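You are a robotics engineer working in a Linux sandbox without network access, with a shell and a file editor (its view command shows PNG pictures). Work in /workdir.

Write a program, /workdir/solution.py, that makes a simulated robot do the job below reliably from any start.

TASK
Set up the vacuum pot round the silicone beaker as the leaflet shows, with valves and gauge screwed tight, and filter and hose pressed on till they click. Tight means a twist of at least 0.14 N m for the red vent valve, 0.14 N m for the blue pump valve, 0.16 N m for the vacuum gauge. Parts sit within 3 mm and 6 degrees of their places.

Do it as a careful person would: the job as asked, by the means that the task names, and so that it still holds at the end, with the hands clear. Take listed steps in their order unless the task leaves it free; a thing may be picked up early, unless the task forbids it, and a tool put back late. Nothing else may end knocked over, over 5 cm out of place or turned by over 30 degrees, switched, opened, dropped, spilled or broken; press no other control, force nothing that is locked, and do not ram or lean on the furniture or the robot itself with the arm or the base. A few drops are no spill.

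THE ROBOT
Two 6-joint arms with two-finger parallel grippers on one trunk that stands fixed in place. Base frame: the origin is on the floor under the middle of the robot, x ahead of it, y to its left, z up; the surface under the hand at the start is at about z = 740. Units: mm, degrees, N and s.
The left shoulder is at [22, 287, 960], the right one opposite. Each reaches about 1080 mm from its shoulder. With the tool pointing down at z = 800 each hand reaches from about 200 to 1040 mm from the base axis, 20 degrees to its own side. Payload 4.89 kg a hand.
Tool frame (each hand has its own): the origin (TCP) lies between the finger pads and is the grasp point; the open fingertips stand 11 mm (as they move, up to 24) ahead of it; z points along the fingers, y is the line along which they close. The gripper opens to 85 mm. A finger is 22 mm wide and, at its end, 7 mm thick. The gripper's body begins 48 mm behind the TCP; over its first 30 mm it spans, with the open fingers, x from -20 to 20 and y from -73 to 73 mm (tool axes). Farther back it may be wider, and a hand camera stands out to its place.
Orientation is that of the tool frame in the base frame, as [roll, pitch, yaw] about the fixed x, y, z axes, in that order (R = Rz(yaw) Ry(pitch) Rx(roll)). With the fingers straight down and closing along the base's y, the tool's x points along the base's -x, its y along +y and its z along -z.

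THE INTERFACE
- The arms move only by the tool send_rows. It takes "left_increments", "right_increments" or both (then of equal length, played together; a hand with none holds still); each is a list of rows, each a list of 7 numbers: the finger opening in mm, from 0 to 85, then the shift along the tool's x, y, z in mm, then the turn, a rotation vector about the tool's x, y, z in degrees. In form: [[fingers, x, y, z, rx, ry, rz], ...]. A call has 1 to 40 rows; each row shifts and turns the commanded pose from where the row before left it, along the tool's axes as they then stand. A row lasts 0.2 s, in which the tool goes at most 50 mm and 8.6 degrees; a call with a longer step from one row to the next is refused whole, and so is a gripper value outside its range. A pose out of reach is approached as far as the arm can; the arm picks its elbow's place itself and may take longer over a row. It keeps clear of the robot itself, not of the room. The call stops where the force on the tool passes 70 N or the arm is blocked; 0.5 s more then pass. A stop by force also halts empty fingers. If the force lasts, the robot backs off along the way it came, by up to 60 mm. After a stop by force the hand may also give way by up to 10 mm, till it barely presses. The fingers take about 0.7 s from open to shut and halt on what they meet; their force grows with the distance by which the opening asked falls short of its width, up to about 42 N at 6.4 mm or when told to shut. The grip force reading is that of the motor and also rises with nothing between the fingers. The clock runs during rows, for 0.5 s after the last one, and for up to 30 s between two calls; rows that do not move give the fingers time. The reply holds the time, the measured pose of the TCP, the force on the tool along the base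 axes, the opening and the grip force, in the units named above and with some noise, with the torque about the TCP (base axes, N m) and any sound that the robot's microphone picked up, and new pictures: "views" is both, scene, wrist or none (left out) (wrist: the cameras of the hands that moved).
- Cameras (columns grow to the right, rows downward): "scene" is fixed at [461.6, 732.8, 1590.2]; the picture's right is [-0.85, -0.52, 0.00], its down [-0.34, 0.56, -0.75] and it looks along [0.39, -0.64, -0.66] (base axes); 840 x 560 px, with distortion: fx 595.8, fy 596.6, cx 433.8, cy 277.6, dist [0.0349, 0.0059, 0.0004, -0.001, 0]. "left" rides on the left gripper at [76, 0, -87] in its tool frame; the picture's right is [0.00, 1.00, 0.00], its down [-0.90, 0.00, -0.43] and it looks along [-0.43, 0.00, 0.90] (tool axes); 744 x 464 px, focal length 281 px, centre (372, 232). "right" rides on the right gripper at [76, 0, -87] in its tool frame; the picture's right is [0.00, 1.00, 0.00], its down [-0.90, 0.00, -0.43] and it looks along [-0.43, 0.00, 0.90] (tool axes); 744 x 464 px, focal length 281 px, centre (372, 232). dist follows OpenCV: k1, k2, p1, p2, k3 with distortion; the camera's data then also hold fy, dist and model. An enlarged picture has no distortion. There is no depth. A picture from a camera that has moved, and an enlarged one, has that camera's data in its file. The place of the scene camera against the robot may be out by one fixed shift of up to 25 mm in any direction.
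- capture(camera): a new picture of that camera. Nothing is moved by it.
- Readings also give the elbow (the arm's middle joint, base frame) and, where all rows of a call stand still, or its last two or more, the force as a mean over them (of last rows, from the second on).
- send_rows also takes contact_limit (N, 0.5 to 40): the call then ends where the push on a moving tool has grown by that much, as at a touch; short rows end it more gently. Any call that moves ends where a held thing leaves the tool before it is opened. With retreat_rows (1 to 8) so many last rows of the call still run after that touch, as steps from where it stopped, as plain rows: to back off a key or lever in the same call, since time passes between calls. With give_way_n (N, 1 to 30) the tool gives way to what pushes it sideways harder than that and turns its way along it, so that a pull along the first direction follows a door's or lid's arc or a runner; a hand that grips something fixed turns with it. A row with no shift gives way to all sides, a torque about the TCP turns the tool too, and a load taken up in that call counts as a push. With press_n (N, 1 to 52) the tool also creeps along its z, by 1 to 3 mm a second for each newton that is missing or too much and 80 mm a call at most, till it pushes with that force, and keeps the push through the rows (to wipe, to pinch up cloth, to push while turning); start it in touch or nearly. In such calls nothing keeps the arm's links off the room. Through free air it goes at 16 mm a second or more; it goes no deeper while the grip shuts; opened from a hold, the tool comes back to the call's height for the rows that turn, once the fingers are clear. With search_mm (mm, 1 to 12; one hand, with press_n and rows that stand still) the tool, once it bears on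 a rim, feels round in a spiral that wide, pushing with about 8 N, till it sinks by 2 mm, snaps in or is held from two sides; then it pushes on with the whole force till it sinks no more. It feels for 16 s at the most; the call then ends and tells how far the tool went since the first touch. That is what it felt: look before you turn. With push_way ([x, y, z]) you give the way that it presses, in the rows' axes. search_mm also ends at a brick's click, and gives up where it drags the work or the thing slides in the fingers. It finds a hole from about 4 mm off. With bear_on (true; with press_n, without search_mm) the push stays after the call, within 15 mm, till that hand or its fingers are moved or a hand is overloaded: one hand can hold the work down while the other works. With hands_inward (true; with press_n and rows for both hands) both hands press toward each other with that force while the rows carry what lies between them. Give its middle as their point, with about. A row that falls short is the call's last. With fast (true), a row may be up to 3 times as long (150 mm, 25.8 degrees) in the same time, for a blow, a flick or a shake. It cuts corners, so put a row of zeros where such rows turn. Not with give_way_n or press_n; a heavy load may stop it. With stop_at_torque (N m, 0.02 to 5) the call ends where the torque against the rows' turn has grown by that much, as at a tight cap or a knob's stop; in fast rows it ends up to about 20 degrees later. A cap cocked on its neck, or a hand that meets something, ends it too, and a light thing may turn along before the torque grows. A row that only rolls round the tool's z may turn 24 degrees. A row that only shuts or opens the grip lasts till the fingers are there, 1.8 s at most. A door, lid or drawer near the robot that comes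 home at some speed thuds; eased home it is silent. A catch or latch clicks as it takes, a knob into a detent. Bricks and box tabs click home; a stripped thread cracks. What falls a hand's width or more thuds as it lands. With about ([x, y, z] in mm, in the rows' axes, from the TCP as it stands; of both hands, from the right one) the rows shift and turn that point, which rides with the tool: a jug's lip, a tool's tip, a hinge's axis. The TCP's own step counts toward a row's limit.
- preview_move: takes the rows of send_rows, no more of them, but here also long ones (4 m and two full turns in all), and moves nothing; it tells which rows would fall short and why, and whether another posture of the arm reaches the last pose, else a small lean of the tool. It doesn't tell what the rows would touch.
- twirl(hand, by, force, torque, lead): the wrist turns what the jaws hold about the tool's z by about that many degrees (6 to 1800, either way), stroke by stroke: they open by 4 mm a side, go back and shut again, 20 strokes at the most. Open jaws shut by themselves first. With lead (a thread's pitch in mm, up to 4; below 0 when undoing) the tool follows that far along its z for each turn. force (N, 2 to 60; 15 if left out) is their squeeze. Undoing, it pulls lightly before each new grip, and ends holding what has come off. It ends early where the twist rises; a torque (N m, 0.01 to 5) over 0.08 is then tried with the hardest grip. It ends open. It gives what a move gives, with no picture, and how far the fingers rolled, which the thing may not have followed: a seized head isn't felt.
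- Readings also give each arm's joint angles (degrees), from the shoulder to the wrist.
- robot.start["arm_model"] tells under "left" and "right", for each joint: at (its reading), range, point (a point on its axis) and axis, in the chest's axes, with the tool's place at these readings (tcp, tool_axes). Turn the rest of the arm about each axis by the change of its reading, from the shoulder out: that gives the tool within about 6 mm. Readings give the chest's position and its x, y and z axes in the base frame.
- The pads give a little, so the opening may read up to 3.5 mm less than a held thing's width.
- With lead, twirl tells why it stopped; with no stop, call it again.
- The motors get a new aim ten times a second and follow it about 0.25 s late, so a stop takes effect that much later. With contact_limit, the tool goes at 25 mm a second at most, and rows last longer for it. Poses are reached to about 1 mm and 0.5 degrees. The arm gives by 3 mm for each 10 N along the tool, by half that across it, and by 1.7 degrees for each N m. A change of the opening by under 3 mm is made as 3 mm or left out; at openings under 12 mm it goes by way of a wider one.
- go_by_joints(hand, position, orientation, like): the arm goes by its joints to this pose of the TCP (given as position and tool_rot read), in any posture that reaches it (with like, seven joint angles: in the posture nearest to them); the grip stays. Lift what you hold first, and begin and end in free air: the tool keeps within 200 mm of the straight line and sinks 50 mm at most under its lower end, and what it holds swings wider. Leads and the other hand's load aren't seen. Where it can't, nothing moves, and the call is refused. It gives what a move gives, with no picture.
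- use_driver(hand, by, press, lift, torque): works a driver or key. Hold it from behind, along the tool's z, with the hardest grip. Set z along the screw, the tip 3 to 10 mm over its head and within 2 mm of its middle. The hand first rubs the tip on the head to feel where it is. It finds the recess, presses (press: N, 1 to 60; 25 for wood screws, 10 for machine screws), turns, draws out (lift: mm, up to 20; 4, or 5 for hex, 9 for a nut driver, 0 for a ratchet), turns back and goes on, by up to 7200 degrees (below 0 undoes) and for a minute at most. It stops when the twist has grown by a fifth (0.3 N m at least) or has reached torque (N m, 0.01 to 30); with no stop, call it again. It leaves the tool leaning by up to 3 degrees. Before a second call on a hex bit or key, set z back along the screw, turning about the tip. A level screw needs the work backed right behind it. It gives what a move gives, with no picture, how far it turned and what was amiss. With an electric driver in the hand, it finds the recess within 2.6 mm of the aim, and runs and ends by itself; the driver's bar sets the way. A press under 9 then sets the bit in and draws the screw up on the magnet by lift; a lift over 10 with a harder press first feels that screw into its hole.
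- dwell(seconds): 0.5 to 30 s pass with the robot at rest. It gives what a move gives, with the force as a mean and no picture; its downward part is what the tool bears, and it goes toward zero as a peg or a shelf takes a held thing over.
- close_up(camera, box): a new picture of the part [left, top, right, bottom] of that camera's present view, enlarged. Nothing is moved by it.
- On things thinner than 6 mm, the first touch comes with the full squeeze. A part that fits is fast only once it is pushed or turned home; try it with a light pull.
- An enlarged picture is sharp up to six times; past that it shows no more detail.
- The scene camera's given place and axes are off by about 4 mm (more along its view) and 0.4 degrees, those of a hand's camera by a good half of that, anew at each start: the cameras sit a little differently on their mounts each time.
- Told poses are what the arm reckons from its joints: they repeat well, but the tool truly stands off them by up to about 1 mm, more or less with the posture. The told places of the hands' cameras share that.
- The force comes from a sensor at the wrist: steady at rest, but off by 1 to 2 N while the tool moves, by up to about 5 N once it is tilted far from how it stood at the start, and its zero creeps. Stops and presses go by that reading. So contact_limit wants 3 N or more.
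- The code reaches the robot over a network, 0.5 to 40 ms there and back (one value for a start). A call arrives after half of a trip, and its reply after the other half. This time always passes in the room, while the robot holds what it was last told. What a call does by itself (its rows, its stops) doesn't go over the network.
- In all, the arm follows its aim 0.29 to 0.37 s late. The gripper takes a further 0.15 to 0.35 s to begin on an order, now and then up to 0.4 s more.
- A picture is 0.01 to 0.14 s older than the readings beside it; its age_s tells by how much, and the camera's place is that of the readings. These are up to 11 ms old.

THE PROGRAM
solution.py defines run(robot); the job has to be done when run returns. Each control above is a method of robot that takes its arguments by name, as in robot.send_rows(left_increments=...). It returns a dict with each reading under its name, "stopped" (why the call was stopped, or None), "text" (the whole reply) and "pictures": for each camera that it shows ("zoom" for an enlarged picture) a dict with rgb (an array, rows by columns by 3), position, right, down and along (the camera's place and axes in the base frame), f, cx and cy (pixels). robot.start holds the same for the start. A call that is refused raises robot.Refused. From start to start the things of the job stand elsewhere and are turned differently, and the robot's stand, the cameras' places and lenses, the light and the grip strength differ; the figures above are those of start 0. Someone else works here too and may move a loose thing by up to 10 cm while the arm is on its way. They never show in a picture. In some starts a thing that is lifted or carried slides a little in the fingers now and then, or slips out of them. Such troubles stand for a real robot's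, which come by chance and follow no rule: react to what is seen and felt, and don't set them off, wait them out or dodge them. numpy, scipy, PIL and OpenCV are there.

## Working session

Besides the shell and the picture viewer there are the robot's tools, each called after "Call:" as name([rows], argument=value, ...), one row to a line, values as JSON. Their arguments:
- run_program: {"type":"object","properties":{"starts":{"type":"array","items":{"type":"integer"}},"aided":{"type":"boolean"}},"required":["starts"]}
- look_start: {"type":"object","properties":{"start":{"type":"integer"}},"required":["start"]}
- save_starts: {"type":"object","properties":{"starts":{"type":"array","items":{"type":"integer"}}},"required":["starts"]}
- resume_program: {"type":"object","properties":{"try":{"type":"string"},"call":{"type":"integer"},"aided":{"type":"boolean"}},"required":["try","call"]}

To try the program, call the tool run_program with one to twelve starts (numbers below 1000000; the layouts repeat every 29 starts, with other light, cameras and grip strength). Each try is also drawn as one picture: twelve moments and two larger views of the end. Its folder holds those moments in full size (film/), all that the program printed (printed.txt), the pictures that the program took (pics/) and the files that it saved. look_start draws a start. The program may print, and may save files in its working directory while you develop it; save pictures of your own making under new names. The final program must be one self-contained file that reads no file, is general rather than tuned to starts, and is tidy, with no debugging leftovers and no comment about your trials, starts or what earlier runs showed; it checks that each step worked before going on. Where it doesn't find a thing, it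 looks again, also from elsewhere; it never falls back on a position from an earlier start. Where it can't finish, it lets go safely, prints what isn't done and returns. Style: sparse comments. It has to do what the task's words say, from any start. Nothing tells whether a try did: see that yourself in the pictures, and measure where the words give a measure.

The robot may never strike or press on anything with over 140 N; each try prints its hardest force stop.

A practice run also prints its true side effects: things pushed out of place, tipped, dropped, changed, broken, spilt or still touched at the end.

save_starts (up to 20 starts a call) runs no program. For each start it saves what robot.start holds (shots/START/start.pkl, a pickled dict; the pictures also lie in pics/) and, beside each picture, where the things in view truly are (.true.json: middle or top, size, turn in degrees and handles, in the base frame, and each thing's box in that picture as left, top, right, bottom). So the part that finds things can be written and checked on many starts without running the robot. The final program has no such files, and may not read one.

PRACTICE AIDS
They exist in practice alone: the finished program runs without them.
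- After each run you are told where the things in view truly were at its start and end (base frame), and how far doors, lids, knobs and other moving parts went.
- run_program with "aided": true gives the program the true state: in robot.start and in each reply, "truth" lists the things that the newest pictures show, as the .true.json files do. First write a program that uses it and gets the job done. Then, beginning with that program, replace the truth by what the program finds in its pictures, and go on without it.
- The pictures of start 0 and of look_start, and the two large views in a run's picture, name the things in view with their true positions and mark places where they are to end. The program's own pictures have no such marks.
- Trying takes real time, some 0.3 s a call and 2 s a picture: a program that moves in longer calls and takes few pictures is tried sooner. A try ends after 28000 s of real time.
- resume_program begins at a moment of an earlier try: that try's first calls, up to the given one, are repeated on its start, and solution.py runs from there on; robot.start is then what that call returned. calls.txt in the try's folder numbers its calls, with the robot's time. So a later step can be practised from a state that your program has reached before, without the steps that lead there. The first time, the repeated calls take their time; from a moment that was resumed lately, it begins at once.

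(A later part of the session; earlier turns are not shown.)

```bash
cd /workdir; sed -n 1,380p src/h_job.py
```

```text
# ---------------------------------------------------------------- the job

SURVEY_HEIGHT = 1290.0
VIEWPOINTS = [(740, 460), (740, 230), (740, -30), (740, -260), (820, -130), (650, -130), (650, 110), (820, 110), (680, 350)]
PITCH, FREE_TURN = 1.35, 950  # the thread runs free for at least this many degrees
TWISTS = {"red valve": 0.22, "blue valve": 0.22, "gauge": 0.24}
PUSHES = {"filter": 27, "coupler": 35}


@dataclass
class Landing:
    rest: float  # height of the part's foot over its seat when it is just set on
    missed: float  # and when it has missed
    sink: float  # this far below a miss it is surely on
    spacing: float
    beside: float = 0.0  # this far off the middle it surely stands on top of the stud or nipple


LANDINGS = {"beaker": Landing(0, 9.5, 5.2, 2.2), "gasket": Landing(0, 7, 3.8, 2.2), "lid": Landing(0, 7, 3.8, 2.2),
            **dict.fromkeys(TWISTS, Landing(4.2, 7.8, 2.0, 1.3, 3.5)), **dict.fromkeys(PUSH_FITS, Landing(3, 14, 2.4, 2.0, 7))}


@dataclass
class Held:
    name: str
    arm: Arm
    hold: Hold
    in_hand: np.ndarray
    origin: np.ndarray
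    shown: np.ndarray = None

    @property
    def pose(self):
        return self.arm.pose @ self.in_hand

    @property
    def pivot(self):
        return apply(self.arm.pose, (fingertip(self.hold.width) - 7) * Z)

    def tool_for(self, T):
        return T @ np.linalg.inv(self.in_hand)

    def fit_aside(self, view):
        """Fits the part at any swivel between the pads; no swivel is favoured."""
        across, fits = self.arm.pose[:3, 1], []
        for angle in range(-90, 91, 10):
            fit = Fit(about(self.pivot, angle * across) @ self.pose)
            along = unit(np.cross(across, fit.pose[:3, 2]))
            frame = np.c_[along, across, np.cross(along, across)]
            for play in (5, 1.5):
                fit = fit_solids([view], SHAPES[self.name], fit.pose, [play, 0.5, play, 0.5, play, 2 * play], frame, pivot=self.pivot)
            fits.append(Fit(fit.pose, fit.score - distance_between(self.name, fit.pose, self.pose) / 500))
        return best(fits)

    def fit(self, view, T):
        """Fits the part with the freedom that it has between the pads."""
        tool, axis, small = self.arm.pose, T[:3, 2], self.name in LYING
        across, pivot = tool[:3, 1], self.pivot
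        sight = unit(pivot - view.eye)
        along = unit(np.cross(across, axis)) if abs(across @ axis) < 0.7 else tool[:3, 0]
        if small:  # too small to show its distance
            along = unit(np.cross(across, sight if abs(sight @ axis) > 0.79 else along))
        frame = np.c_[along, across, np.cross(along, across)]

        def fitted(T, play):
            spread = [play, 0.5, 0.2, 0.5, 0.4 * play, 0.5] if small else [play, 0.5, play, 2 if self.name == "gasket" else 0.5, 1.5 * play, 2]
            return fit_solids([view], SHAPES[self.name], T, spread, frame, pivot=pivot)

        if self.name == "coupler":
            rolled = clearest_barb(view, T @ upright(0 * Z, np.arange(-60.0, 61, 6)), T)
            T = rolled if fitted(rolled, 1.2).score > max(SURE, fitted(T, 1.2).score) + 0.05 else T
        near, far = fitted(fitted(T, 1.2).pose, 1.2), fitted(fitted(T, 5).pose, 1.2)
        fit = far if far.score > near.score + 0.04 else near
        if small and fit.score < SURE:
            swivelled = best(fitted(fitted(about(pivot, angle * across) @ T, 3).pose, 1.2) for angle in range(-45, 46, 10))
            return swivelled if swivelled.score > fit.score + 0.2 else fit
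        return fit


class Job:
    def __init__(self, robot):
        self.arms = [Arm(robot, "left"), Arm(robot, "right")]
        self.cameras = {arm: Camera(arm) for arm in self.arms}
        self.scene = Scene()
        self.planner = Planner(self.scene, self.arms)
        self.held, self.done, self.clicked = None, [], {}
        self.misgrips, self.moves = Counter(), Counter()

    # -------- moving

    def route(self, arm, goal):
        scene, other, opening = self.scene, self.planner.other(arm), max(arm.opening, arm.width)
        room = Room(SURVEY_HEIGHT - 280, other.spheres(other.aim))
        if scene.low is not None:
            room = Room(scene.table, np.vstack([scene.spheres(), room.spheres]))
        if len(arm.load) and self.held.name == "coupler":
            return arm.route(arm.aim, goal, self.planner.hose_detours(arm, arm.aim, goal), room, opening, arm.load, False)
        return arm.route(arm.aim, goal, arm.detours(arm.aim, goal, room.table, len(arm.load)), room, opening, arm.load)

    def any_route(self, arm, goals):
        return next((path for path in (self.route(arm, goal) for goal in goals) if path is not None), None)

    def run_path(self, arm, path):
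        if path is None:
            raise Trouble(f"no clear way for the {arm.name} arm")
        if not arm.play(path):
            raise Trouble(f"the {arm.name} arm stopped: {arm.reply['stopped']}")
        arm.settle()

    def park(self, arm):
        if not arm.parked:
            self.run_path(arm, self.route(arm, arm.parking))

    def go(self, arm, goal):
        self.park(self.planner.other(arm))
        self.run_path(arm, self.route(arm, goal))

    def let_go(self, arm, opening, standoff=STANDOFF):
        arm.grip(min(85.0, max(opening, arm.width + 6)) if arm.opening < arm.width - 1 else opening)
        arm.load, self.held = NO_SPHERES, None
        arm.line(backed(arm.aim, standoff), 12)
        arm.settle()

    # -------- looking

    def look_down(self, arm, eye, like):
        """Brings the empty hand's camera to eye, looking straight down, with the hand turned about as given."""
        self.park(self.planner.other(arm))
        turns = np.array([leaning(towards, 25) for towards in range(0, 360, 15)])
        tools = pose(turns, eye - turns @ CAMERA_PLACE)
        costs = arm.strain(tools) + np.linalg.norm(turn_vector(turns @ like[:3, :3].T), axis=1) / 60
        path = self.any_route(arm, tools[np.argsort(costs)[:4]])
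        if path is not None:
            self.run_path(arm, path)
        return path is not None

    def view_from(self, x, y):
        arm = self.arms[0 if y > 100 else 1]
        arm.opening, camera = 85.0, self.cameras[arm]
        if not self.look_down(arm, np.array([x, y, SURVEY_HEIGHT]), arm.parking):
            return camera, None
        if not camera.calibrated:
            camera.calibrate()
        return camera, camera.look()

    def survey(self):
        """Finds the table, the parts and what else is in the way."""
        scene, views = self.scene, []
        for count, (x, y) in enumerate(2 * VIEWPOINTS):
            if count >= 4 and all(map(scene.sure_of, SHAPES)) or count >= len(VIEWPOINTS) and len(scene.poses) == len(SHAPES):
                break
            camera, view = self.view_from(x, y)
            if view is not None:
                views.append(view)
                scene.table = scene.table or table_height(camera, view)
                if scene.table:
                    scene.find(camera, view, SHAPES)
        if "pot" not in scene.poses:
            raise Trouble("the pot wasn't found")
        scene.measure_table(views)
        scene.first_places = {name: T[:2, 3] for name, T in scene.poses.items()}
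        scene.note_clutter(views)

    def views_near(self, place):
        for x, y in sorted(VIEWPOINTS, key=lambda point: length(place - point)):
            camera, view = self.view_from(x, y)
            if view is not None:
                yield camera, view

    def review(self, place):
        """Takes a new look at what lies round a place."""
        scene = self.scene
        for camera, view in self.views_near(place):
            names = [name for name in scene.loose() if length(scene.poses[name][:2, 3] - place) < 200
                     and not tumbled(name, scene.poses[name])]
            for name in names:
                scene.note(name, fit_resting([view], name, scene.poses[name], scene.things([name])))
            scene.find(camera, view, names)
            return scene.note_clutter([view], 300)

    def seek(self, name):
        """Looks for a lost part from above, first where it was last."""
        scene = self.scene
        place = scene.last_places.get(name, scene.poses["pot"][:2, 3])
        for reach in (170, 450) if name in scene.last_places and name not in LYING else ():
            fit = self.seek_tumbled(name, place, reach)
            if fit.score > max(SURE, scene.scores.get(name, 0)):
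                scene.note(name, fit)
            if fit.score > (SURE + CLEAR) / 2:
                return
        for camera, view in self.views_near(place):
            scene.find(camera, view, [name])
            if scene.sure_of(name):
                return
        if name not in scene.poses:
            raise Lost(f"the {name} wasn't found")

    def seek_tumbled(self, name, place, reach):
        """Looks from three sides for a part that may have come to rest at any tilt."""
        scene = self.scene
        fits = scene.resting_places([view for _, view in islice(self.views_near(place), 3)], name, place, reach)
        if not fits or fits[0].score < LIKELY:
            return best([])
        around = points_round(name, fits[0].pose, 25)
        views = [camera.look(around) for camera, _ in islice(self.views_near(fits[0].pose[:2, 3]), 3)]
        return best(scene.fit_fallen(views, name, [fit.pose for fit in fits[:4]]))

    def locate(self, arm, name):
        """Looks closely at a loose part before it is taken."""
        scene, camera = self.scene, self.cameras[arm]
        expected, others = scene.poses[name], scene.things([name])
        view = camera.look(points_round(name, expected, 12))
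        rise = 2.0 if radius_of(name) > 25 or name in scene.last_places else 0.5
        fit = fit_resting([view], name, fit_resting([view], name, expected, others, rise=rise).pose, others, shift=2, rise=rise)
        fit = fit_coupler(view, fit, others) if name == "coupler" else fit
        if fit.score < (CLEAR if name in LYING else SURE):
            fit = best([fit, scene.search(camera, camera.look(), name, scene.table, others)])
        if fit.score < LIKELY:
            scene.forget(name)
            raise Trouble(f"the {name} is gone from its place")
        if name == "coupler":
            level = [T for T in fit.pose @ upright(0 * Z, np.arange(0.0, 360, 6)) if abs(T[2, 0]) < 0.4]
            fit.pose = clearest_barb(camera.look(points_round(name, fit.pose, 22)), level, expected)
        if radius_of(name) > 25 and fit.score > SURE and name not in scene.last_places:
            scene.raise_table(np.clip(0.7 * (fit.pose[2, 3] - scene.table), -3, 3))
        scene.note(name, fit)
        if distance_between(name, expected, fit.pose) > 9 + 2 * self.moves[name]:
            self.moves[name] += 1
            raise Moved(f"the {name} has moved")
        return fit.pose

    def look_at_coupler(self):
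        """Looks down on the loose coupler, for how its hose lies."""
        scene = self.scene
        middle = middle_of("coupler", scene.poses["coupler"])
        for height, arm in product((280, 400), sorted(self.arms, key=lambda arm: length(arm.base - middle))):
            arm.opening, camera = 85.0, self.cameras[arm]
            if self.look_down(arm, middle + height * Z, arm.parking):
                T = self.locate(arm, "coupler")
                scene.note_clutter([camera.look()], 200)
                return scene.note_hose_by_coupler(camera.look(points_round("coupler", T, 20)))

    def look_at_held(self):
        return self.cameras[self.held.arm].look(points_round(self.held.name, self.held.pose, 12))

    def see_held(self, view):
        """Follows the part if it has slid in the fingers since it last showed."""
        held = self.held
        before = held.arm.pose @ held.shown
        fit = held.fit(view, before)
        if fit.score < LIKELY:
            raise Trouble(f"the {held.name} doesn't show as it should in the fingers")
        points = SPHERES[held.name][:, :3]
        old, new = apply(before, points), apply(fit.pose, points)
        slide = np.linalg.norm(view.project(new) - view.project(old), axis=1) * view.depth(old) / view.focal
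        if slide[view.sees(old, hand=False)].max(initial=0) > (1.6 if held.name in LYING else 1.0):
            shown = np.linalg.inv(held.arm.pose) @ fit.pose
            held.in_hand, held.shown = shown @ np.linalg.inv(held.shown) @ held.in_hand, shown
            held.arm.load = spheres_of(held.name, held.in_hand)

    def see_from_side(self):
        """Checks with the other hand's camera how the part sits, as its own can't tell a swivel from a slide.

        Tells whether it has swivelled far.
        """
        held = self.held
        arm = self.planner.other(held.arm)
        arm.opening = 85.0
        path = self.any_route(arm, self.planner.side_looks(arm, held.name, held.pose))
        if path is None:
            return False
        self.run_path(arm, path)
        view = self.cameras[arm].look(points_round(held.name, held.pose, 25))
        view.tool, view.opening = held.arm.pose, held.arm.width
        self.park(arm)
        fit = held.fit_aside(view)
        swivel = angle_between(fit.pose[:3, 2], held.pose[:3, 2])
        if fit.score < SURE:
            return False
        self.scene.tangled &= barb_is_bare(view, fit.pose)
        if swivel > 6 or length((fit.pose - held.pose)[:3, 3]) > 7:
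            held.in_hand = np.linalg.inv(held.arm.pose) @ fit.pose
            refined = held.fit(self.look_at_held(), fit.pose).pose
            if distance_between(held.name, refined, fit.pose) < 4:
                held.in_hand = np.linalg.inv(held.arm.pose) @ refined
            held.shown, held.arm.load = held.in_hand, spheres_of(held.name, held.in_hand)
        return swivel > 10

    def see_support(self, name, views):
        """Measures where the part's seat is."""
        scene, (support, place) = self.scene, SEATS[name]
        in_view = [(SHAPES[self.held.name], self.held.pose)] if self.held else []
        base = "lid" if name in PUSH_FITS else support
        if name == "lid" and self.held:
            fit = fit_solids(views, GASKET_UNDER_LID, scene.poses[base], [3, 3, 0.5, 0, 0, 0], others=in_view)
            fit.score *= 1.4
        else:
            riders = [rider for rider in TWISTS if rider in self.done and base == "lid"]
            solids = SHAPES[base] + [replace(solid, a=solid.a + SEATS[rider][1], b=solid.b + SEATS[rider][1])
                                     for rider in riders for solid in SHAPES[rider]]
            fit = fit_solids(views, solids, scene.poses[base], [3, 3, 1, 0, 0, 3 * (base != "gasket")],
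                             others=scene.things([base, *riders]) + in_view, pivot=scene.poses[base][:3, 3])
        if fit.score < 0.3:
            return False
        scene.note(base, fit)
        if base == "lid":
            T = scene.poses[support]
            near = [solid for solid in SHAPES[support] if length((solid.a - place)[:2]) < 1 and solid.rb < 30]
            fit = fit_solids(views, near, T, [0.7, 0.7, 0.5, 0, 0, 0], others=scene.things([support]) + in_view)
            if fit.score > LIKELY:
                scene.note(support, fit)
        return True

    def check_support(self, name, views):
        if not self.see_support(name, views):
            self.scene.stack_lost = True
            raise Trouble(f"what the {name} sits on doesn't show")

    def find_stack(self, camera, view):
        """Searches the view for the pot, by what lies on top of it."""
        scene = self.scene
        top = next(name for name in ("lid", "gasket", "pot") if name == "pot" or name in scene.built)
        old = scene.poses[top]
        in_view = [(SHAPES[self.held.name], self.held.pose)] if self.held else []
        fit = scene.search(camera, view, top, old[2, 3], in_view)
        if fit.score < LIKELY:
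            return False
        scene.note("pot", Fit(fit.pose @ np.linalg.inv(old) @ scene.poses["pot"], fit.score))
        if top == "gasket":
            guesses = [upright(scene.poses["pot"][:3, 3], yaw) for yaw in range(0, 180, 4)]
            scene.poses["pot"] = best_guess(view, "pot", guesses, scene.things(["pot"]) + in_view).pose
        return True

    def seek_stack(self):
        if not any(self.find_stack(camera, view) for camera, view in self.views_near(self.scene.poses["pot"][:2, 3])):
            raise Lost("the pot wasn't found")

    def inspect(self, name, views):
        """Checks that the part sits on its seat, and notes it as built if so."""
        scene, rest, missed = self.scene, LANDINGS[name].rest, LANDINGS[name].missed
        if name != "gasket":
            self.check_support(name, views)
        seat, others = scene.seat(name), scene.things([name])
        fit = fit_resting(views, name, scene.poses[name], others, shift=2, rise=2.5)
        offset = fit.pose[:3, 3] - seat
        highest = missed + 2 if name in TWISTS else (rest + missed) / 2 + 1
        sits = fit.score > 0.3 and length(offset[:2]) < (6 if radius_of(name) > 80 else 4) and offset[2] < highest
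        if name in scene.built:
            scene.built.remove(name)
        if not sits:
            scene.note(name, fit) if fit.score > LIKELY else scene.forget(name)
            raise Trouble(f"the {name} doesn't sit right")
        height = np.clip(offset[2], 0, rest)
        level = upright(np.r_[middle_of(name, fit.pose)[:2], seat[2] + height], azimuth(fit.pose[:3, 0]))
        scene.note(name, fit_resting(views, name, level, others, shift=1))
        scene.built.append(name)

    # -------- handling

    def take(self, name, plan):
        scene, arm, hold = self.scene, plan.arm, plan.grasp.hold
        arm.opening = hold.opening
        self.go(arm, backed(plan.grasp.tool, STANDOFF))
        expected, T = scene.poses[name], self.locate(arm, name)
        tool = resting(name, T) @ np.linalg.inv(resting(name, expected)) @ plan.grasp.tool
        if not arm.solve(np.array([tool, shifted(tool, LIFT * Z)]))[2].all():
            raise Moved(f"the {name} has to be taken in another way")
        self.planner.failed.append(tool)
        self.reach(arm, tool)
        spare = 7 if name == "coupler" and self.misgrips[name] > 1 else 2.5  # the hose may have to be pinched with it
        if not -4 < arm.grip(hold.squeeze) - hold.width < spare:
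            self.let_go(arm, hold.opening)
            self.misgrips[name] += 1
            scene.doubt = T[:2, 3]
            raise Trouble(f"the grip on the {name} has the wrong width")
        view = self.cameras[arm].look(points_round(name, T, 12))
        fit = fit_resting([view], name, T, scene.things([name]), shift=2, rise=0.2)
        T = fit.pose if fit.score > LIKELY else T
```

```bash
cd /workdir; sed -n 381,900p src/h_job.py
```

```text
        self.held = Held(name, arm, hold, np.linalg.inv(arm.pose) @ T, T)
        self.held.shown = np.linalg.inv(arm.pose) @ self.held.fit(view, T).pose
        arm.load = spheres_of(name, self.held.in_hand)
        scene.forget(name)
        arm.sounds = ""
        arm.line(shifted(arm.aim, self.way_out(arm) if tumbled(name, T) else LIFT * Z), 8)
        self.check_grip()

    def way_out(self, arm):
        """The clearest straight line for lifting a part off what it leans on."""
        room, shares = self.planner.room(arm), np.linspace(0.1, 1, 10)[:, None]
        ways = [90 * unit(Z + slope * heading(towards)) for slope in (0, 0.3, 1, 3) for towards in range(0, 360, 30)]
        return max(ways, key=lambda way: arm.clearance(shifted(arm.aim, shares * way), room, load=arm.load).clip(-50, 8).mean() + way[2] / 45)

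    def reach(self, arm, tool):
        """Goes in along the fingers, feeling for anything in the way."""
        start = arm.aim
        stops = [start, backed(tool, length((start - tool)[:3, 3]) - 8), backed(tool, 12), tool]
        arm.play(np.concatenate([between(A, B, step, 3) for A, B, step in zip(stops, stops[1:], (4, 4, 2))]), contact_limit=6)
        if length((arm.pose - tool)[:3, 3]) > 3:
            arm.line(stops[1], 12)
            self.scene.doubt = tool[:2, 3]
            raise Trouble("something is in the fingers' way")

    def check_grip(self):
        if not self.holding():
            raise Trouble(f"the {self.held.name} has left the fingers")

    def holding(self):
        held = self.held
        return held.arm.width > held.hold.width - 4 and "left the tool" not in held.arm.reply["text"]

    def carry(self, T):
        self.go(self.held.arm, self.held.tool_for(T))
        self.check_grip()

    def lower(self, T, limit=4.5):
        """Lowers the held part towards T till it bears; tells how far above T it is then."""
        self.held.arm.line(self.held.tool_for(T), 1.2, contact_limit=limit)
        self.check_grip()
        return self.held.pose[2, 3] - T[2, 3]

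    def put_down(self, goal):
        held, scene = self.held, self.scene
        self.carry(shifted(goal, LIFT * Z))
        with suppress(Trouble):
            self.see_held(self.look_at_held())
        held.arm.line(held.tool_for(shifted(goal, 8 * Z)), 4, contact_limit=6)
        self.lower(shifted(goal, -5 * Z))
        scene.note(held.name, Fit(goal, SURE))
        held.arm.grip(held.hold.width + 4)  # so close, the pads keep it from rolling off
        held.arm.rest(5)
        self.let_go(held.arm, held.hold.opening)
        if held.name == "coupler":
            scene.doubt = goal[:2, 3]

    def set_down_here(self):
        held = self.held
        held.arm.line(shifted(held.arm.aim, -300 * Z), 3, contact_limit=5)
        self.scene.doubt = self.scene.last_places[held.name] = held.pose[:2, 3]
        self.let_go(held.arm, held.hold.opening)

    def second_tools(self, like):
        """Poses for the other hand on the held part, those turned most like the given one first."""
        held, taker = self.held, self.planner.other(self.held.arm)
        for roll in (0, 10, -10, 20, -20):
            tools = [held.pose @ grasp.tool for grasp in second_grasps(np.linalg.inv(held.in_hand), held.hold.opening, 26, roll)]
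            tools = [tool for tool in tools if tool[:3, 0] @ like[:3, 0] > 0 and taker.solve(tool[None])[2][0]]
            if tools:
                return np.array(sorted(tools, key=lambda tool: length((tool - like)[:3, :3])))
        raise Trouble(f"the other hand can't get at the {held.name}")

    def hand_over(self, plan):
        """Passes the held part to the other hand, which takes it by its top. Returns its pose on the seat."""
        held, taker, wanted = self.held, plan.second.arm, plan.second.grasp
        self.carry(plan.goal)
        self.see_held(self.look_at_held())
        taker.opening = wanted.hold.opening
        self.run_path(taker, self.any_route(taker, backed(self.second_tools(held.pose @ wanted.tool), LONG_STANDOFF)))
        view = self.cameras[taker].look(points_round(held.name, held.pose, 15))
        T = fit_solids([view], COUPLER_BODY, held.pose, [2, 2, 0.5, 0, 0, 0], held.pose[:3, :3]).pose
        roll = np.linalg.inv(T) @ clearest_barb(view, T @ upright(0 * Z, np.arange(-42.0, 43, 6)), T)
        held.in_hand, held.shown = held.in_hand @ roll, held.shown @ roll
        tool = self.second_tools(taker.aim)[0]
        self.reach(taker, tool)
        if not -4 < taker.grip(0) - wanted.hold.width < 6:
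            taker.grip(wanted.hold.opening)
            taker.line(backed(tool, LONG_STANDOFF), 12)
            held.arm.rest()
            raise Trouble(f"the second grip on the {held.name} has the wrong width")
        in_hand = np.linalg.inv(taker.pose) @ held.pose
        in_hand[1, 3] -= apply(in_hand, 29 * Z)[1]  # the pads centre it
        self.let_go(held.arm, held.hold.opening, LONG_STANDOFF)
        standing = upright(np.r_[held.origin[:2, 3], self.scene.table], azimuth(held.origin[:3, 0]))
        self.held = Held(held.name, taker, wanted.hold, in_hand, standing, in_hand)
        taker.load, taker.sounds = spheres_of(held.name, in_hand), ""
        taker.rest()
        self.check_grip()
        self.see_held(self.look_at_held())
        return next(self.seats_for_held(), plan.second.goal)

    def settle_coupler(self):
        """Draws the hose taut if it is caught in the held coupler; tells whether that has swivelled in the pads."""
        arm, start = self.held.arm, self.held.arm.aim
        swivelled = self.see_from_side()
        for pull in (6, 8):
            end = self.planner.tug(arm) if self.scene.tangled else None
            if end is not None:
                arm.line(end, 3, contact_limit=pull)
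                arm.line(start, 8)
                arm.settle()
                self.check_grip()
                swivelled |= self.see_from_side()
        self.scene.tangled = False
        return swivelled

    def seats_for_held(self):
        """Poses on its seat for the part as it sits in the fingers, first with the camera above it."""
        held, planner = self.held, self.planner
        for lowest_camera in (-5, -45):
            _, goal = planner.goal_for(held.arm, held.name, held.arm.pose, held.pose, held.hold.opening,
                                       *planner.seats(held.name), np.inf, lowest_camera)
            if goal is not None:
                yield goal

    def new_seat(self):
        """Plans anew how the held part goes on; a coupler that has swivelled may have to change hands."""
        held = self.held
        for goal in self.seats_for_held():
            return goal
        if held.name == "coupler":
            plan = self.planner.hand_over(held.pose, [Plan(0, held.arm, Grasp(held.arm.pose, held.hold, 0))], np.inf)
            if plan.second:
                return self.hand_over(plan)
        raise Trouble(f"no way to put the {held.name} on")

    def hover(self, name, goal):
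        """Brings the held part just over its seat, by sight. Returns its pose on the seat."""
        scene = self.scene
        for _ in range(5):
            held, arm, camera = self.held, self.held.arm, self.cameras[self.held.arm]
            self.carry(shifted(goal, hover_of(name) * Z))
            if name != "coupler" or not self.settle_coupler():
                views = [camera.look()]
                self.see_held(views[0])
                if self.see_support(name, views):
                    break
                if not self.find_stack(camera, views[0]):
                    scene.stack_lost = True
                    raise Trouble("the pot is gone from its place")
            goal = self.new_seat()
        else:
            raise Trouble(f"what the {name} goes on doesn't show")
        goal = pose(goal[:3, :3], scene.seat(name))
        arm.line(held.tool_for(shifted(goal, (hover_of(name) - 10) * Z)), 5)
        if not arm.line(held.tool_for(shifted(goal, (LANDINGS[name].missed + 9) * Z)), 5, contact_limit=8):
            raise Trouble(f"the {name} has met something on its way down")
        arm.settle()
        views.append(camera.look(np.vstack([points_round(name, T, 15) for T in (held.pose, goal)])))
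        self.see_held(views[1])
        self.see_support(name, views)
        return pose(goal[:3, :3], scene.seat(name))

    def touch(self, T, above, below):
        """Brings the held part over T and lowers it till it bears; tells its height over T."""
        arm, start = self.held.arm, self.held.tool_for(shifted(T, above * Z))
        clear = shifted(arm.aim, max(0, start[2, 3] - arm.aim[2, 3]) * Z)
        arm.play(np.concatenate([between(arm.aim, clear, 3, 3), between(clear, start, 3, 3)]))
        return self.lower(shifted(T, -below * Z)) - below

    def set_on(self, name, goal):
        """Lowers the held part onto its seat, feeling round if it misses."""
        landing, goal = LANDINGS[name], self.hover(name, goal)
        sight = azimuth(goal[:3, 3] - apply(self.held.arm.pose, CAMERA_PLACE))
        along, across, missed = heading(sight), heading(sight + 90), landing.missed
        if landing.beside:
            missed = self.touch(shifted(goal, landing.beside * across), missed + 9, 6)
        below = landing.missed - landing.rest + 5 - missed
        for i, j in sorted(product(range(-4, 5), repeat=2), key=lambda step: np.hypot(step[0] + 0.1, 1.8 * step[1]))[:27]:
            if self.touch(shifted(goal, landing.spacing * (i * along + j * across)), missed + 4, below) < missed - landing.sink:
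                if name not in PUSH_FITS or self.push(10, 2) < missed - 7:
                    return
                self.held.arm.line(shifted(self.held.arm.pose, 10 * Z), 3)
                self.see_held(self.look_at_held())
        raise Trouble(f"the {name} doesn't go on")

    def push(self, force, depth):
        """Pushes the held part down its nipple, which leads it sideways; tells its height over its seat."""
        held, arm, seat = self.held, self.held.arm, self.scene.seat(self.held.name)[2]
        home = arm.pose[2, 3] - (held.pose[2, 3] - seat)
        arm.line(pose(arm.aim[:3, :3], np.r_[arm.pose[:2, 3], arm.aim[2, 3]]))
        if not arm.clicked:
            arm.line(shifted(arm.aim, (home - depth - arm.aim[2, 3]) * Z), 1.0, contact_limit=force)
        return held.pose[2, 3] - seat

    def put_on(self, name):
        """Takes the part from the table and leaves it on its seat."""
        scene = self.scene
        if name not in scene.poses:
            self.seek(name)
        if scene.doubt is not None:
            self.review(scene.doubt)
            scene.doubt = None
        if name == "coupler":
            self.look_at_coupler()
        plan = self.planner.bring(name)
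        self.take(name, plan)
        if not plan.final:
            self.put_down(plan.goal)
            self.planner.failed.pop()
            raise Moved(f"the {name} now lies where it is easier to take")
        self.set_on(name, self.hand_over(plan) if plan.second else plan.goal)
        arm, held = self.held.arm, self.held
        if name in PUSH_FITS:
            self.push(PUSHES[name], 0.4 * PUSHES[name])
            if not arm.clicked:  # let go under load, it could spring off
                arm.line(pose(arm.aim[:3, :3], arm.pose[:3, 3] + 1.5 * Z), 2)
        scene.note(name, Fit(upright(scene.seat(name) + LANDINGS[name].rest * Z, azimuth(held.pose[:3, 0])), SURE))
        scene.built.append(name)
        self.let_go(arm, held.hold.opening)
        self.clicked[name] = arm.clicked
        if name not in (*TWISTS, *PUSH_FITS):
            self.look_over(arm, name)

    def look_over(self, arm, name):
        scene, camera = self.scene, self.cameras[arm]
        views = [camera.look()]
        if self.look_down(arm, scene.seat(name) + (height_of(name) + 190) * Z, arm.aim):
            views.append(camera.look(points_round("pot", shifted(scene.poses["pot"], 90 * Z), 10)))
        self.inspect(name, views)

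    def press(self, name):
        """Pushes the part home with the shut fingertips."""
        top = height_of(name) * Z

        def tool_at(lean):
            R = leaning(0, lean)
            return pose(R, top - R @ [-8 * (lean > 0), 0, fingertip(0)])

        arm, (tool,) = self.planner.stroke(name, tool_at, 0, [1])
        arm.opening = 0.0
        self.go(arm, backed(shifted(tool, self.scene.poses[name][:3, 3]), SHORT_STANDOFF))
        self.check_support(name, [self.cameras[arm].look()])
        tool = shifted(tool, self.scene.poses[name][:3, 3])
        arm.line(shifted(tool, 8 * Z), 8)
        arm.sounds = ""
        met_nothing = arm.line(shifted(tool, -18 * Z), 1.0, contact_limit=38)
        arm.play(np.concatenate([between(arm.aim, shifted(tool, 8 * Z), 8, 3), between(shifted(tool, 8 * Z), backed(tool, SHORT_STANDOFF), 8, 3)]))
        self.clicked[name] = arm.clicked
        if met_nothing and not arm.clicked:
            self.scene.built.remove(name)
            self.scene.forget(name)
            raise Trouble(f"the {name} has come off")
        if not arm.clicked:
            arm.opening = 85.0
            self.look_over(arm, name)
            raise Trouble(f"the {name} hasn't clicked")

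    def screw(self, name):
        """Turns the part down, stroke by stroke, till the wrist feels the twist asked for."""
        scene, hold = self.scene, STANDING_HOLDS[name]
        arm, tools = self.planner.stroke(name, hold.from_above, hold.opening, [31, 25, 19, 13, 7])
        arm.opening, views = hold.opening, []
        for tool in tools[[min(22, len(tools) - 1), 0]]:
            self.go(arm, backed(shifted(tool, scene.poses[name][:3, 3]), SHORT_STANDOFF))
            views.append(self.cameras[arm].look(points_round(name, scene.poses[name], 35)))
        self.inspect(name, views)
        foot, span = scene.poses[name][:3, 3], SWING * (len(tools) - 1)
        tools = shifted(tools, foot)
        self.reach(arm, tools[0])
        for turned in range(0, 2000, span):
            arm.rest()
            zero = arm.reading("wrist_torque")[2]
            if abs(arm.grip(0) - hold.width) > 3:
                self.let_go(arm, hold.opening, SHORT_STANDOFF)
                scene.built.remove(name)
                scene.forget(name)
                raise Trouble(f"the grip on the {name} has the wrong width")
            angles = np.array([a for a in range(0, span + 1, 2) if a % SWING == 0 or turned + a > FREE_TURN])
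            if self.tighten(arm, name, foot, angles, zero):
                scene.poses[name] = upright(np.r_[foot[:2], scene.seat(name)[2]])
                return self.let_go(arm, hold.opening, SHORT_STANDOFF)
            arm.grip(hold.opening)
            reached = np.linalg.norm((tools - arm.aim)[:, :3, :3], axis=(1, 2)).argmin()
            rolls = angle_between(tools[0, :3, 2], -Z) < 1
            arm.play(np.concatenate([between(arm.aim, tools[reached], 5, SWING), tools[reached::-2 if rolls else -1], tools[:1]]))
        self.let_go(arm, hold.opening, SHORT_STANDOFF)
        raise Trouble(f"the {name} doesn't get tight")

    def tighten(self, arm, name, foot, angles, zero):
        """One stroke, bearing down so that the lid stays put; tells whether the twist has reached its aim."""
        stroke = upright(foot - np.outer(1.2 + PITCH * angles / 360, Z), -angles) @ shifted(arm.aim, -foot)
        ran = arm.play(stroke, stop_at_torque=0.08)
        if not ran:
            arm.line(shifted(arm.aim, -2 * Z))
        for count in range(12):
            arm.rest()
            twist = arm.reading("wrist_torque")[2] - zero
            if twist >= TWISTS[name]:
                return True
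            step = about(foot, -np.clip(40 * (TWISTS[name] - twist), 2, 4) * Z) @ arm.aim
            if twist < 0.08 and (ran or count > 3) or not arm.follows(np.array([arm.aim, step])) or not arm.play(step[None]):
                break
        return False

    def lid_error(self):
        """The lid's shift from the pot's middle and its turn from the line of the handles, as seen from over each of them."""
        scene, errors, weights = self.scene, [], []
        for side in (150, -150):
            eye = apply(scene.poses["pot"], side * X + 380 * Z)
            for arm in sorted(self.arms, key=lambda arm: length(arm.base - eye)):
                arm.opening = 85.0
                if self.look_down(arm, eye, arm.parking):
                    views = [self.cameras[arm].look(points_round("pot", shifted(scene.poses["pot"], 30 * Z), 10))]
                    if self.see_support("beaker", views) and scene.sure_of("pot") and self.see_support("filter", views):
                        pot, lid = scene.poses["pot"], scene.poses["lid"]
                        errors.append([*(lid - pot)[:2, 3], wrap(2 * (azimuth(lid[:3, 0]) - azimuth(pot[:3, 0]))) / 2])
                        weights.append(scene.scores["pot"] - LIKELY)
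                    break
        return np.average(errors, 0, weights) if errors else np.zeros(3)

    def centre_lid(self):
        """Screwing shifts the lid within its play; eases it back, with the gauge for a knob."""
        scene, hold = self.scene, STANDING_HOLDS["gauge"]
        for _ in range(2):
            *shift, yaw = self.lid_error()
            if length(shift) < 1.9 and abs(yaw) < 3.5:
                return
            arm, tools = self.planner.stroke("gauge", hold.from_above, hold.opening, [3])
            arm.opening = hold.opening
            self.go(arm, backed(shifted(tools[1], scene.poses["gauge"][:3, 3]), SHORT_STANDOFF))
            self.check_support("filter", [self.cameras[arm].look()])
            foot = scene.poses["gauge"][:3, 3]
            self.reach(arm, shifted(tools[1], foot))
            move = shifted(about(foot, -yaw * Z), -0.85 * np.r_[shift, 0])
            if abs(arm.grip(0) - hold.width) < 3:
                stops = [arm.aim, shifted(arm.aim, 2.5 * Z), shifted(move @ arm.aim, 2.5 * Z), move @ arm.aim]
                arm.play(np.concatenate([between(A, B, 0.8, 1) for A, B in zip(stops, stops[1:])]))
                scene.note("lid", Fit(move @ scene.poses["lid"], SURE))
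            self.let_go(arm, hold.opening, SHORT_STANDOFF)

    # -------- the steps

    def recover(self):
        """Empties the hand after a mishap."""
        held, scene = self.held, self.scene
        if held and not self.holding():
            scene.doubt = scene.last_places[held.name] = held.pose[:2, 3]
            held.arm.load, self.held = NO_SPHERES, None
        elif held:
            arm = held.arm
            arm.line(shifted(arm.aim, np.clip(scene.table + 200 - held.pose[2, 3], 0, 20) * Z), 6)
            self.park(self.planner.other(arm))
            goals = self.planner.ways_back(arm, held.name, held.pose, held.origin, held.hold.opening)
            goal = next((T for T in goals if self.route(arm, held.tool_for(shifted(T, LIFT * Z))) is not None), None)
            self.set_down_here() if goal is None else self.put_down(goal)
        if scene.stack_lost:
            self.seek_stack()
            scene.stack_lost = False

    def mount(self, name):
        failures = 0
        while name not in self.done:
            try:
                self.recover()
                if name not in self.scene.built:
                    self.put_on(name)
                if name in TWISTS:
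                    self.screw(name)
                elif name in PUSH_FITS and not self.clicked[name]:
                    self.press(name)
                self.done.append(name)
            except Trouble as trouble:
                print(f"{name}: {trouble}")
                failures += trouble.weight
                if failures > 24:
                    raise

    def finish(self):
        """Lets go of anything held and takes the hands away."""
        try:
            self.recover()
        except Trouble:
            if self.held:
                self.set_down_here()
        for arm in self.arms:
            try:
                self.park(arm)
            except Trouble:
                arm.line(backed(arm.aim, STANDOFF), 10, contact_limit=10)
        for arm in self.arms:
            with suppress(Trouble):
                self.run_path(arm, self.route(arm, arm.home))


def run(robot):
    job = Job(robot)
    try:
        job.survey()
        for name in SEATS:
            job.mount(name)
            if name == "gauge":
                with suppress(Trouble):
                    job.centre_lid()
    except (Trouble, robot.Refused) as trouble:
        print(f"Stopped, as {trouble}. Not done: {', '.join(name for name in SEATS if name not in job.done)}.")
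    job.finish()
```

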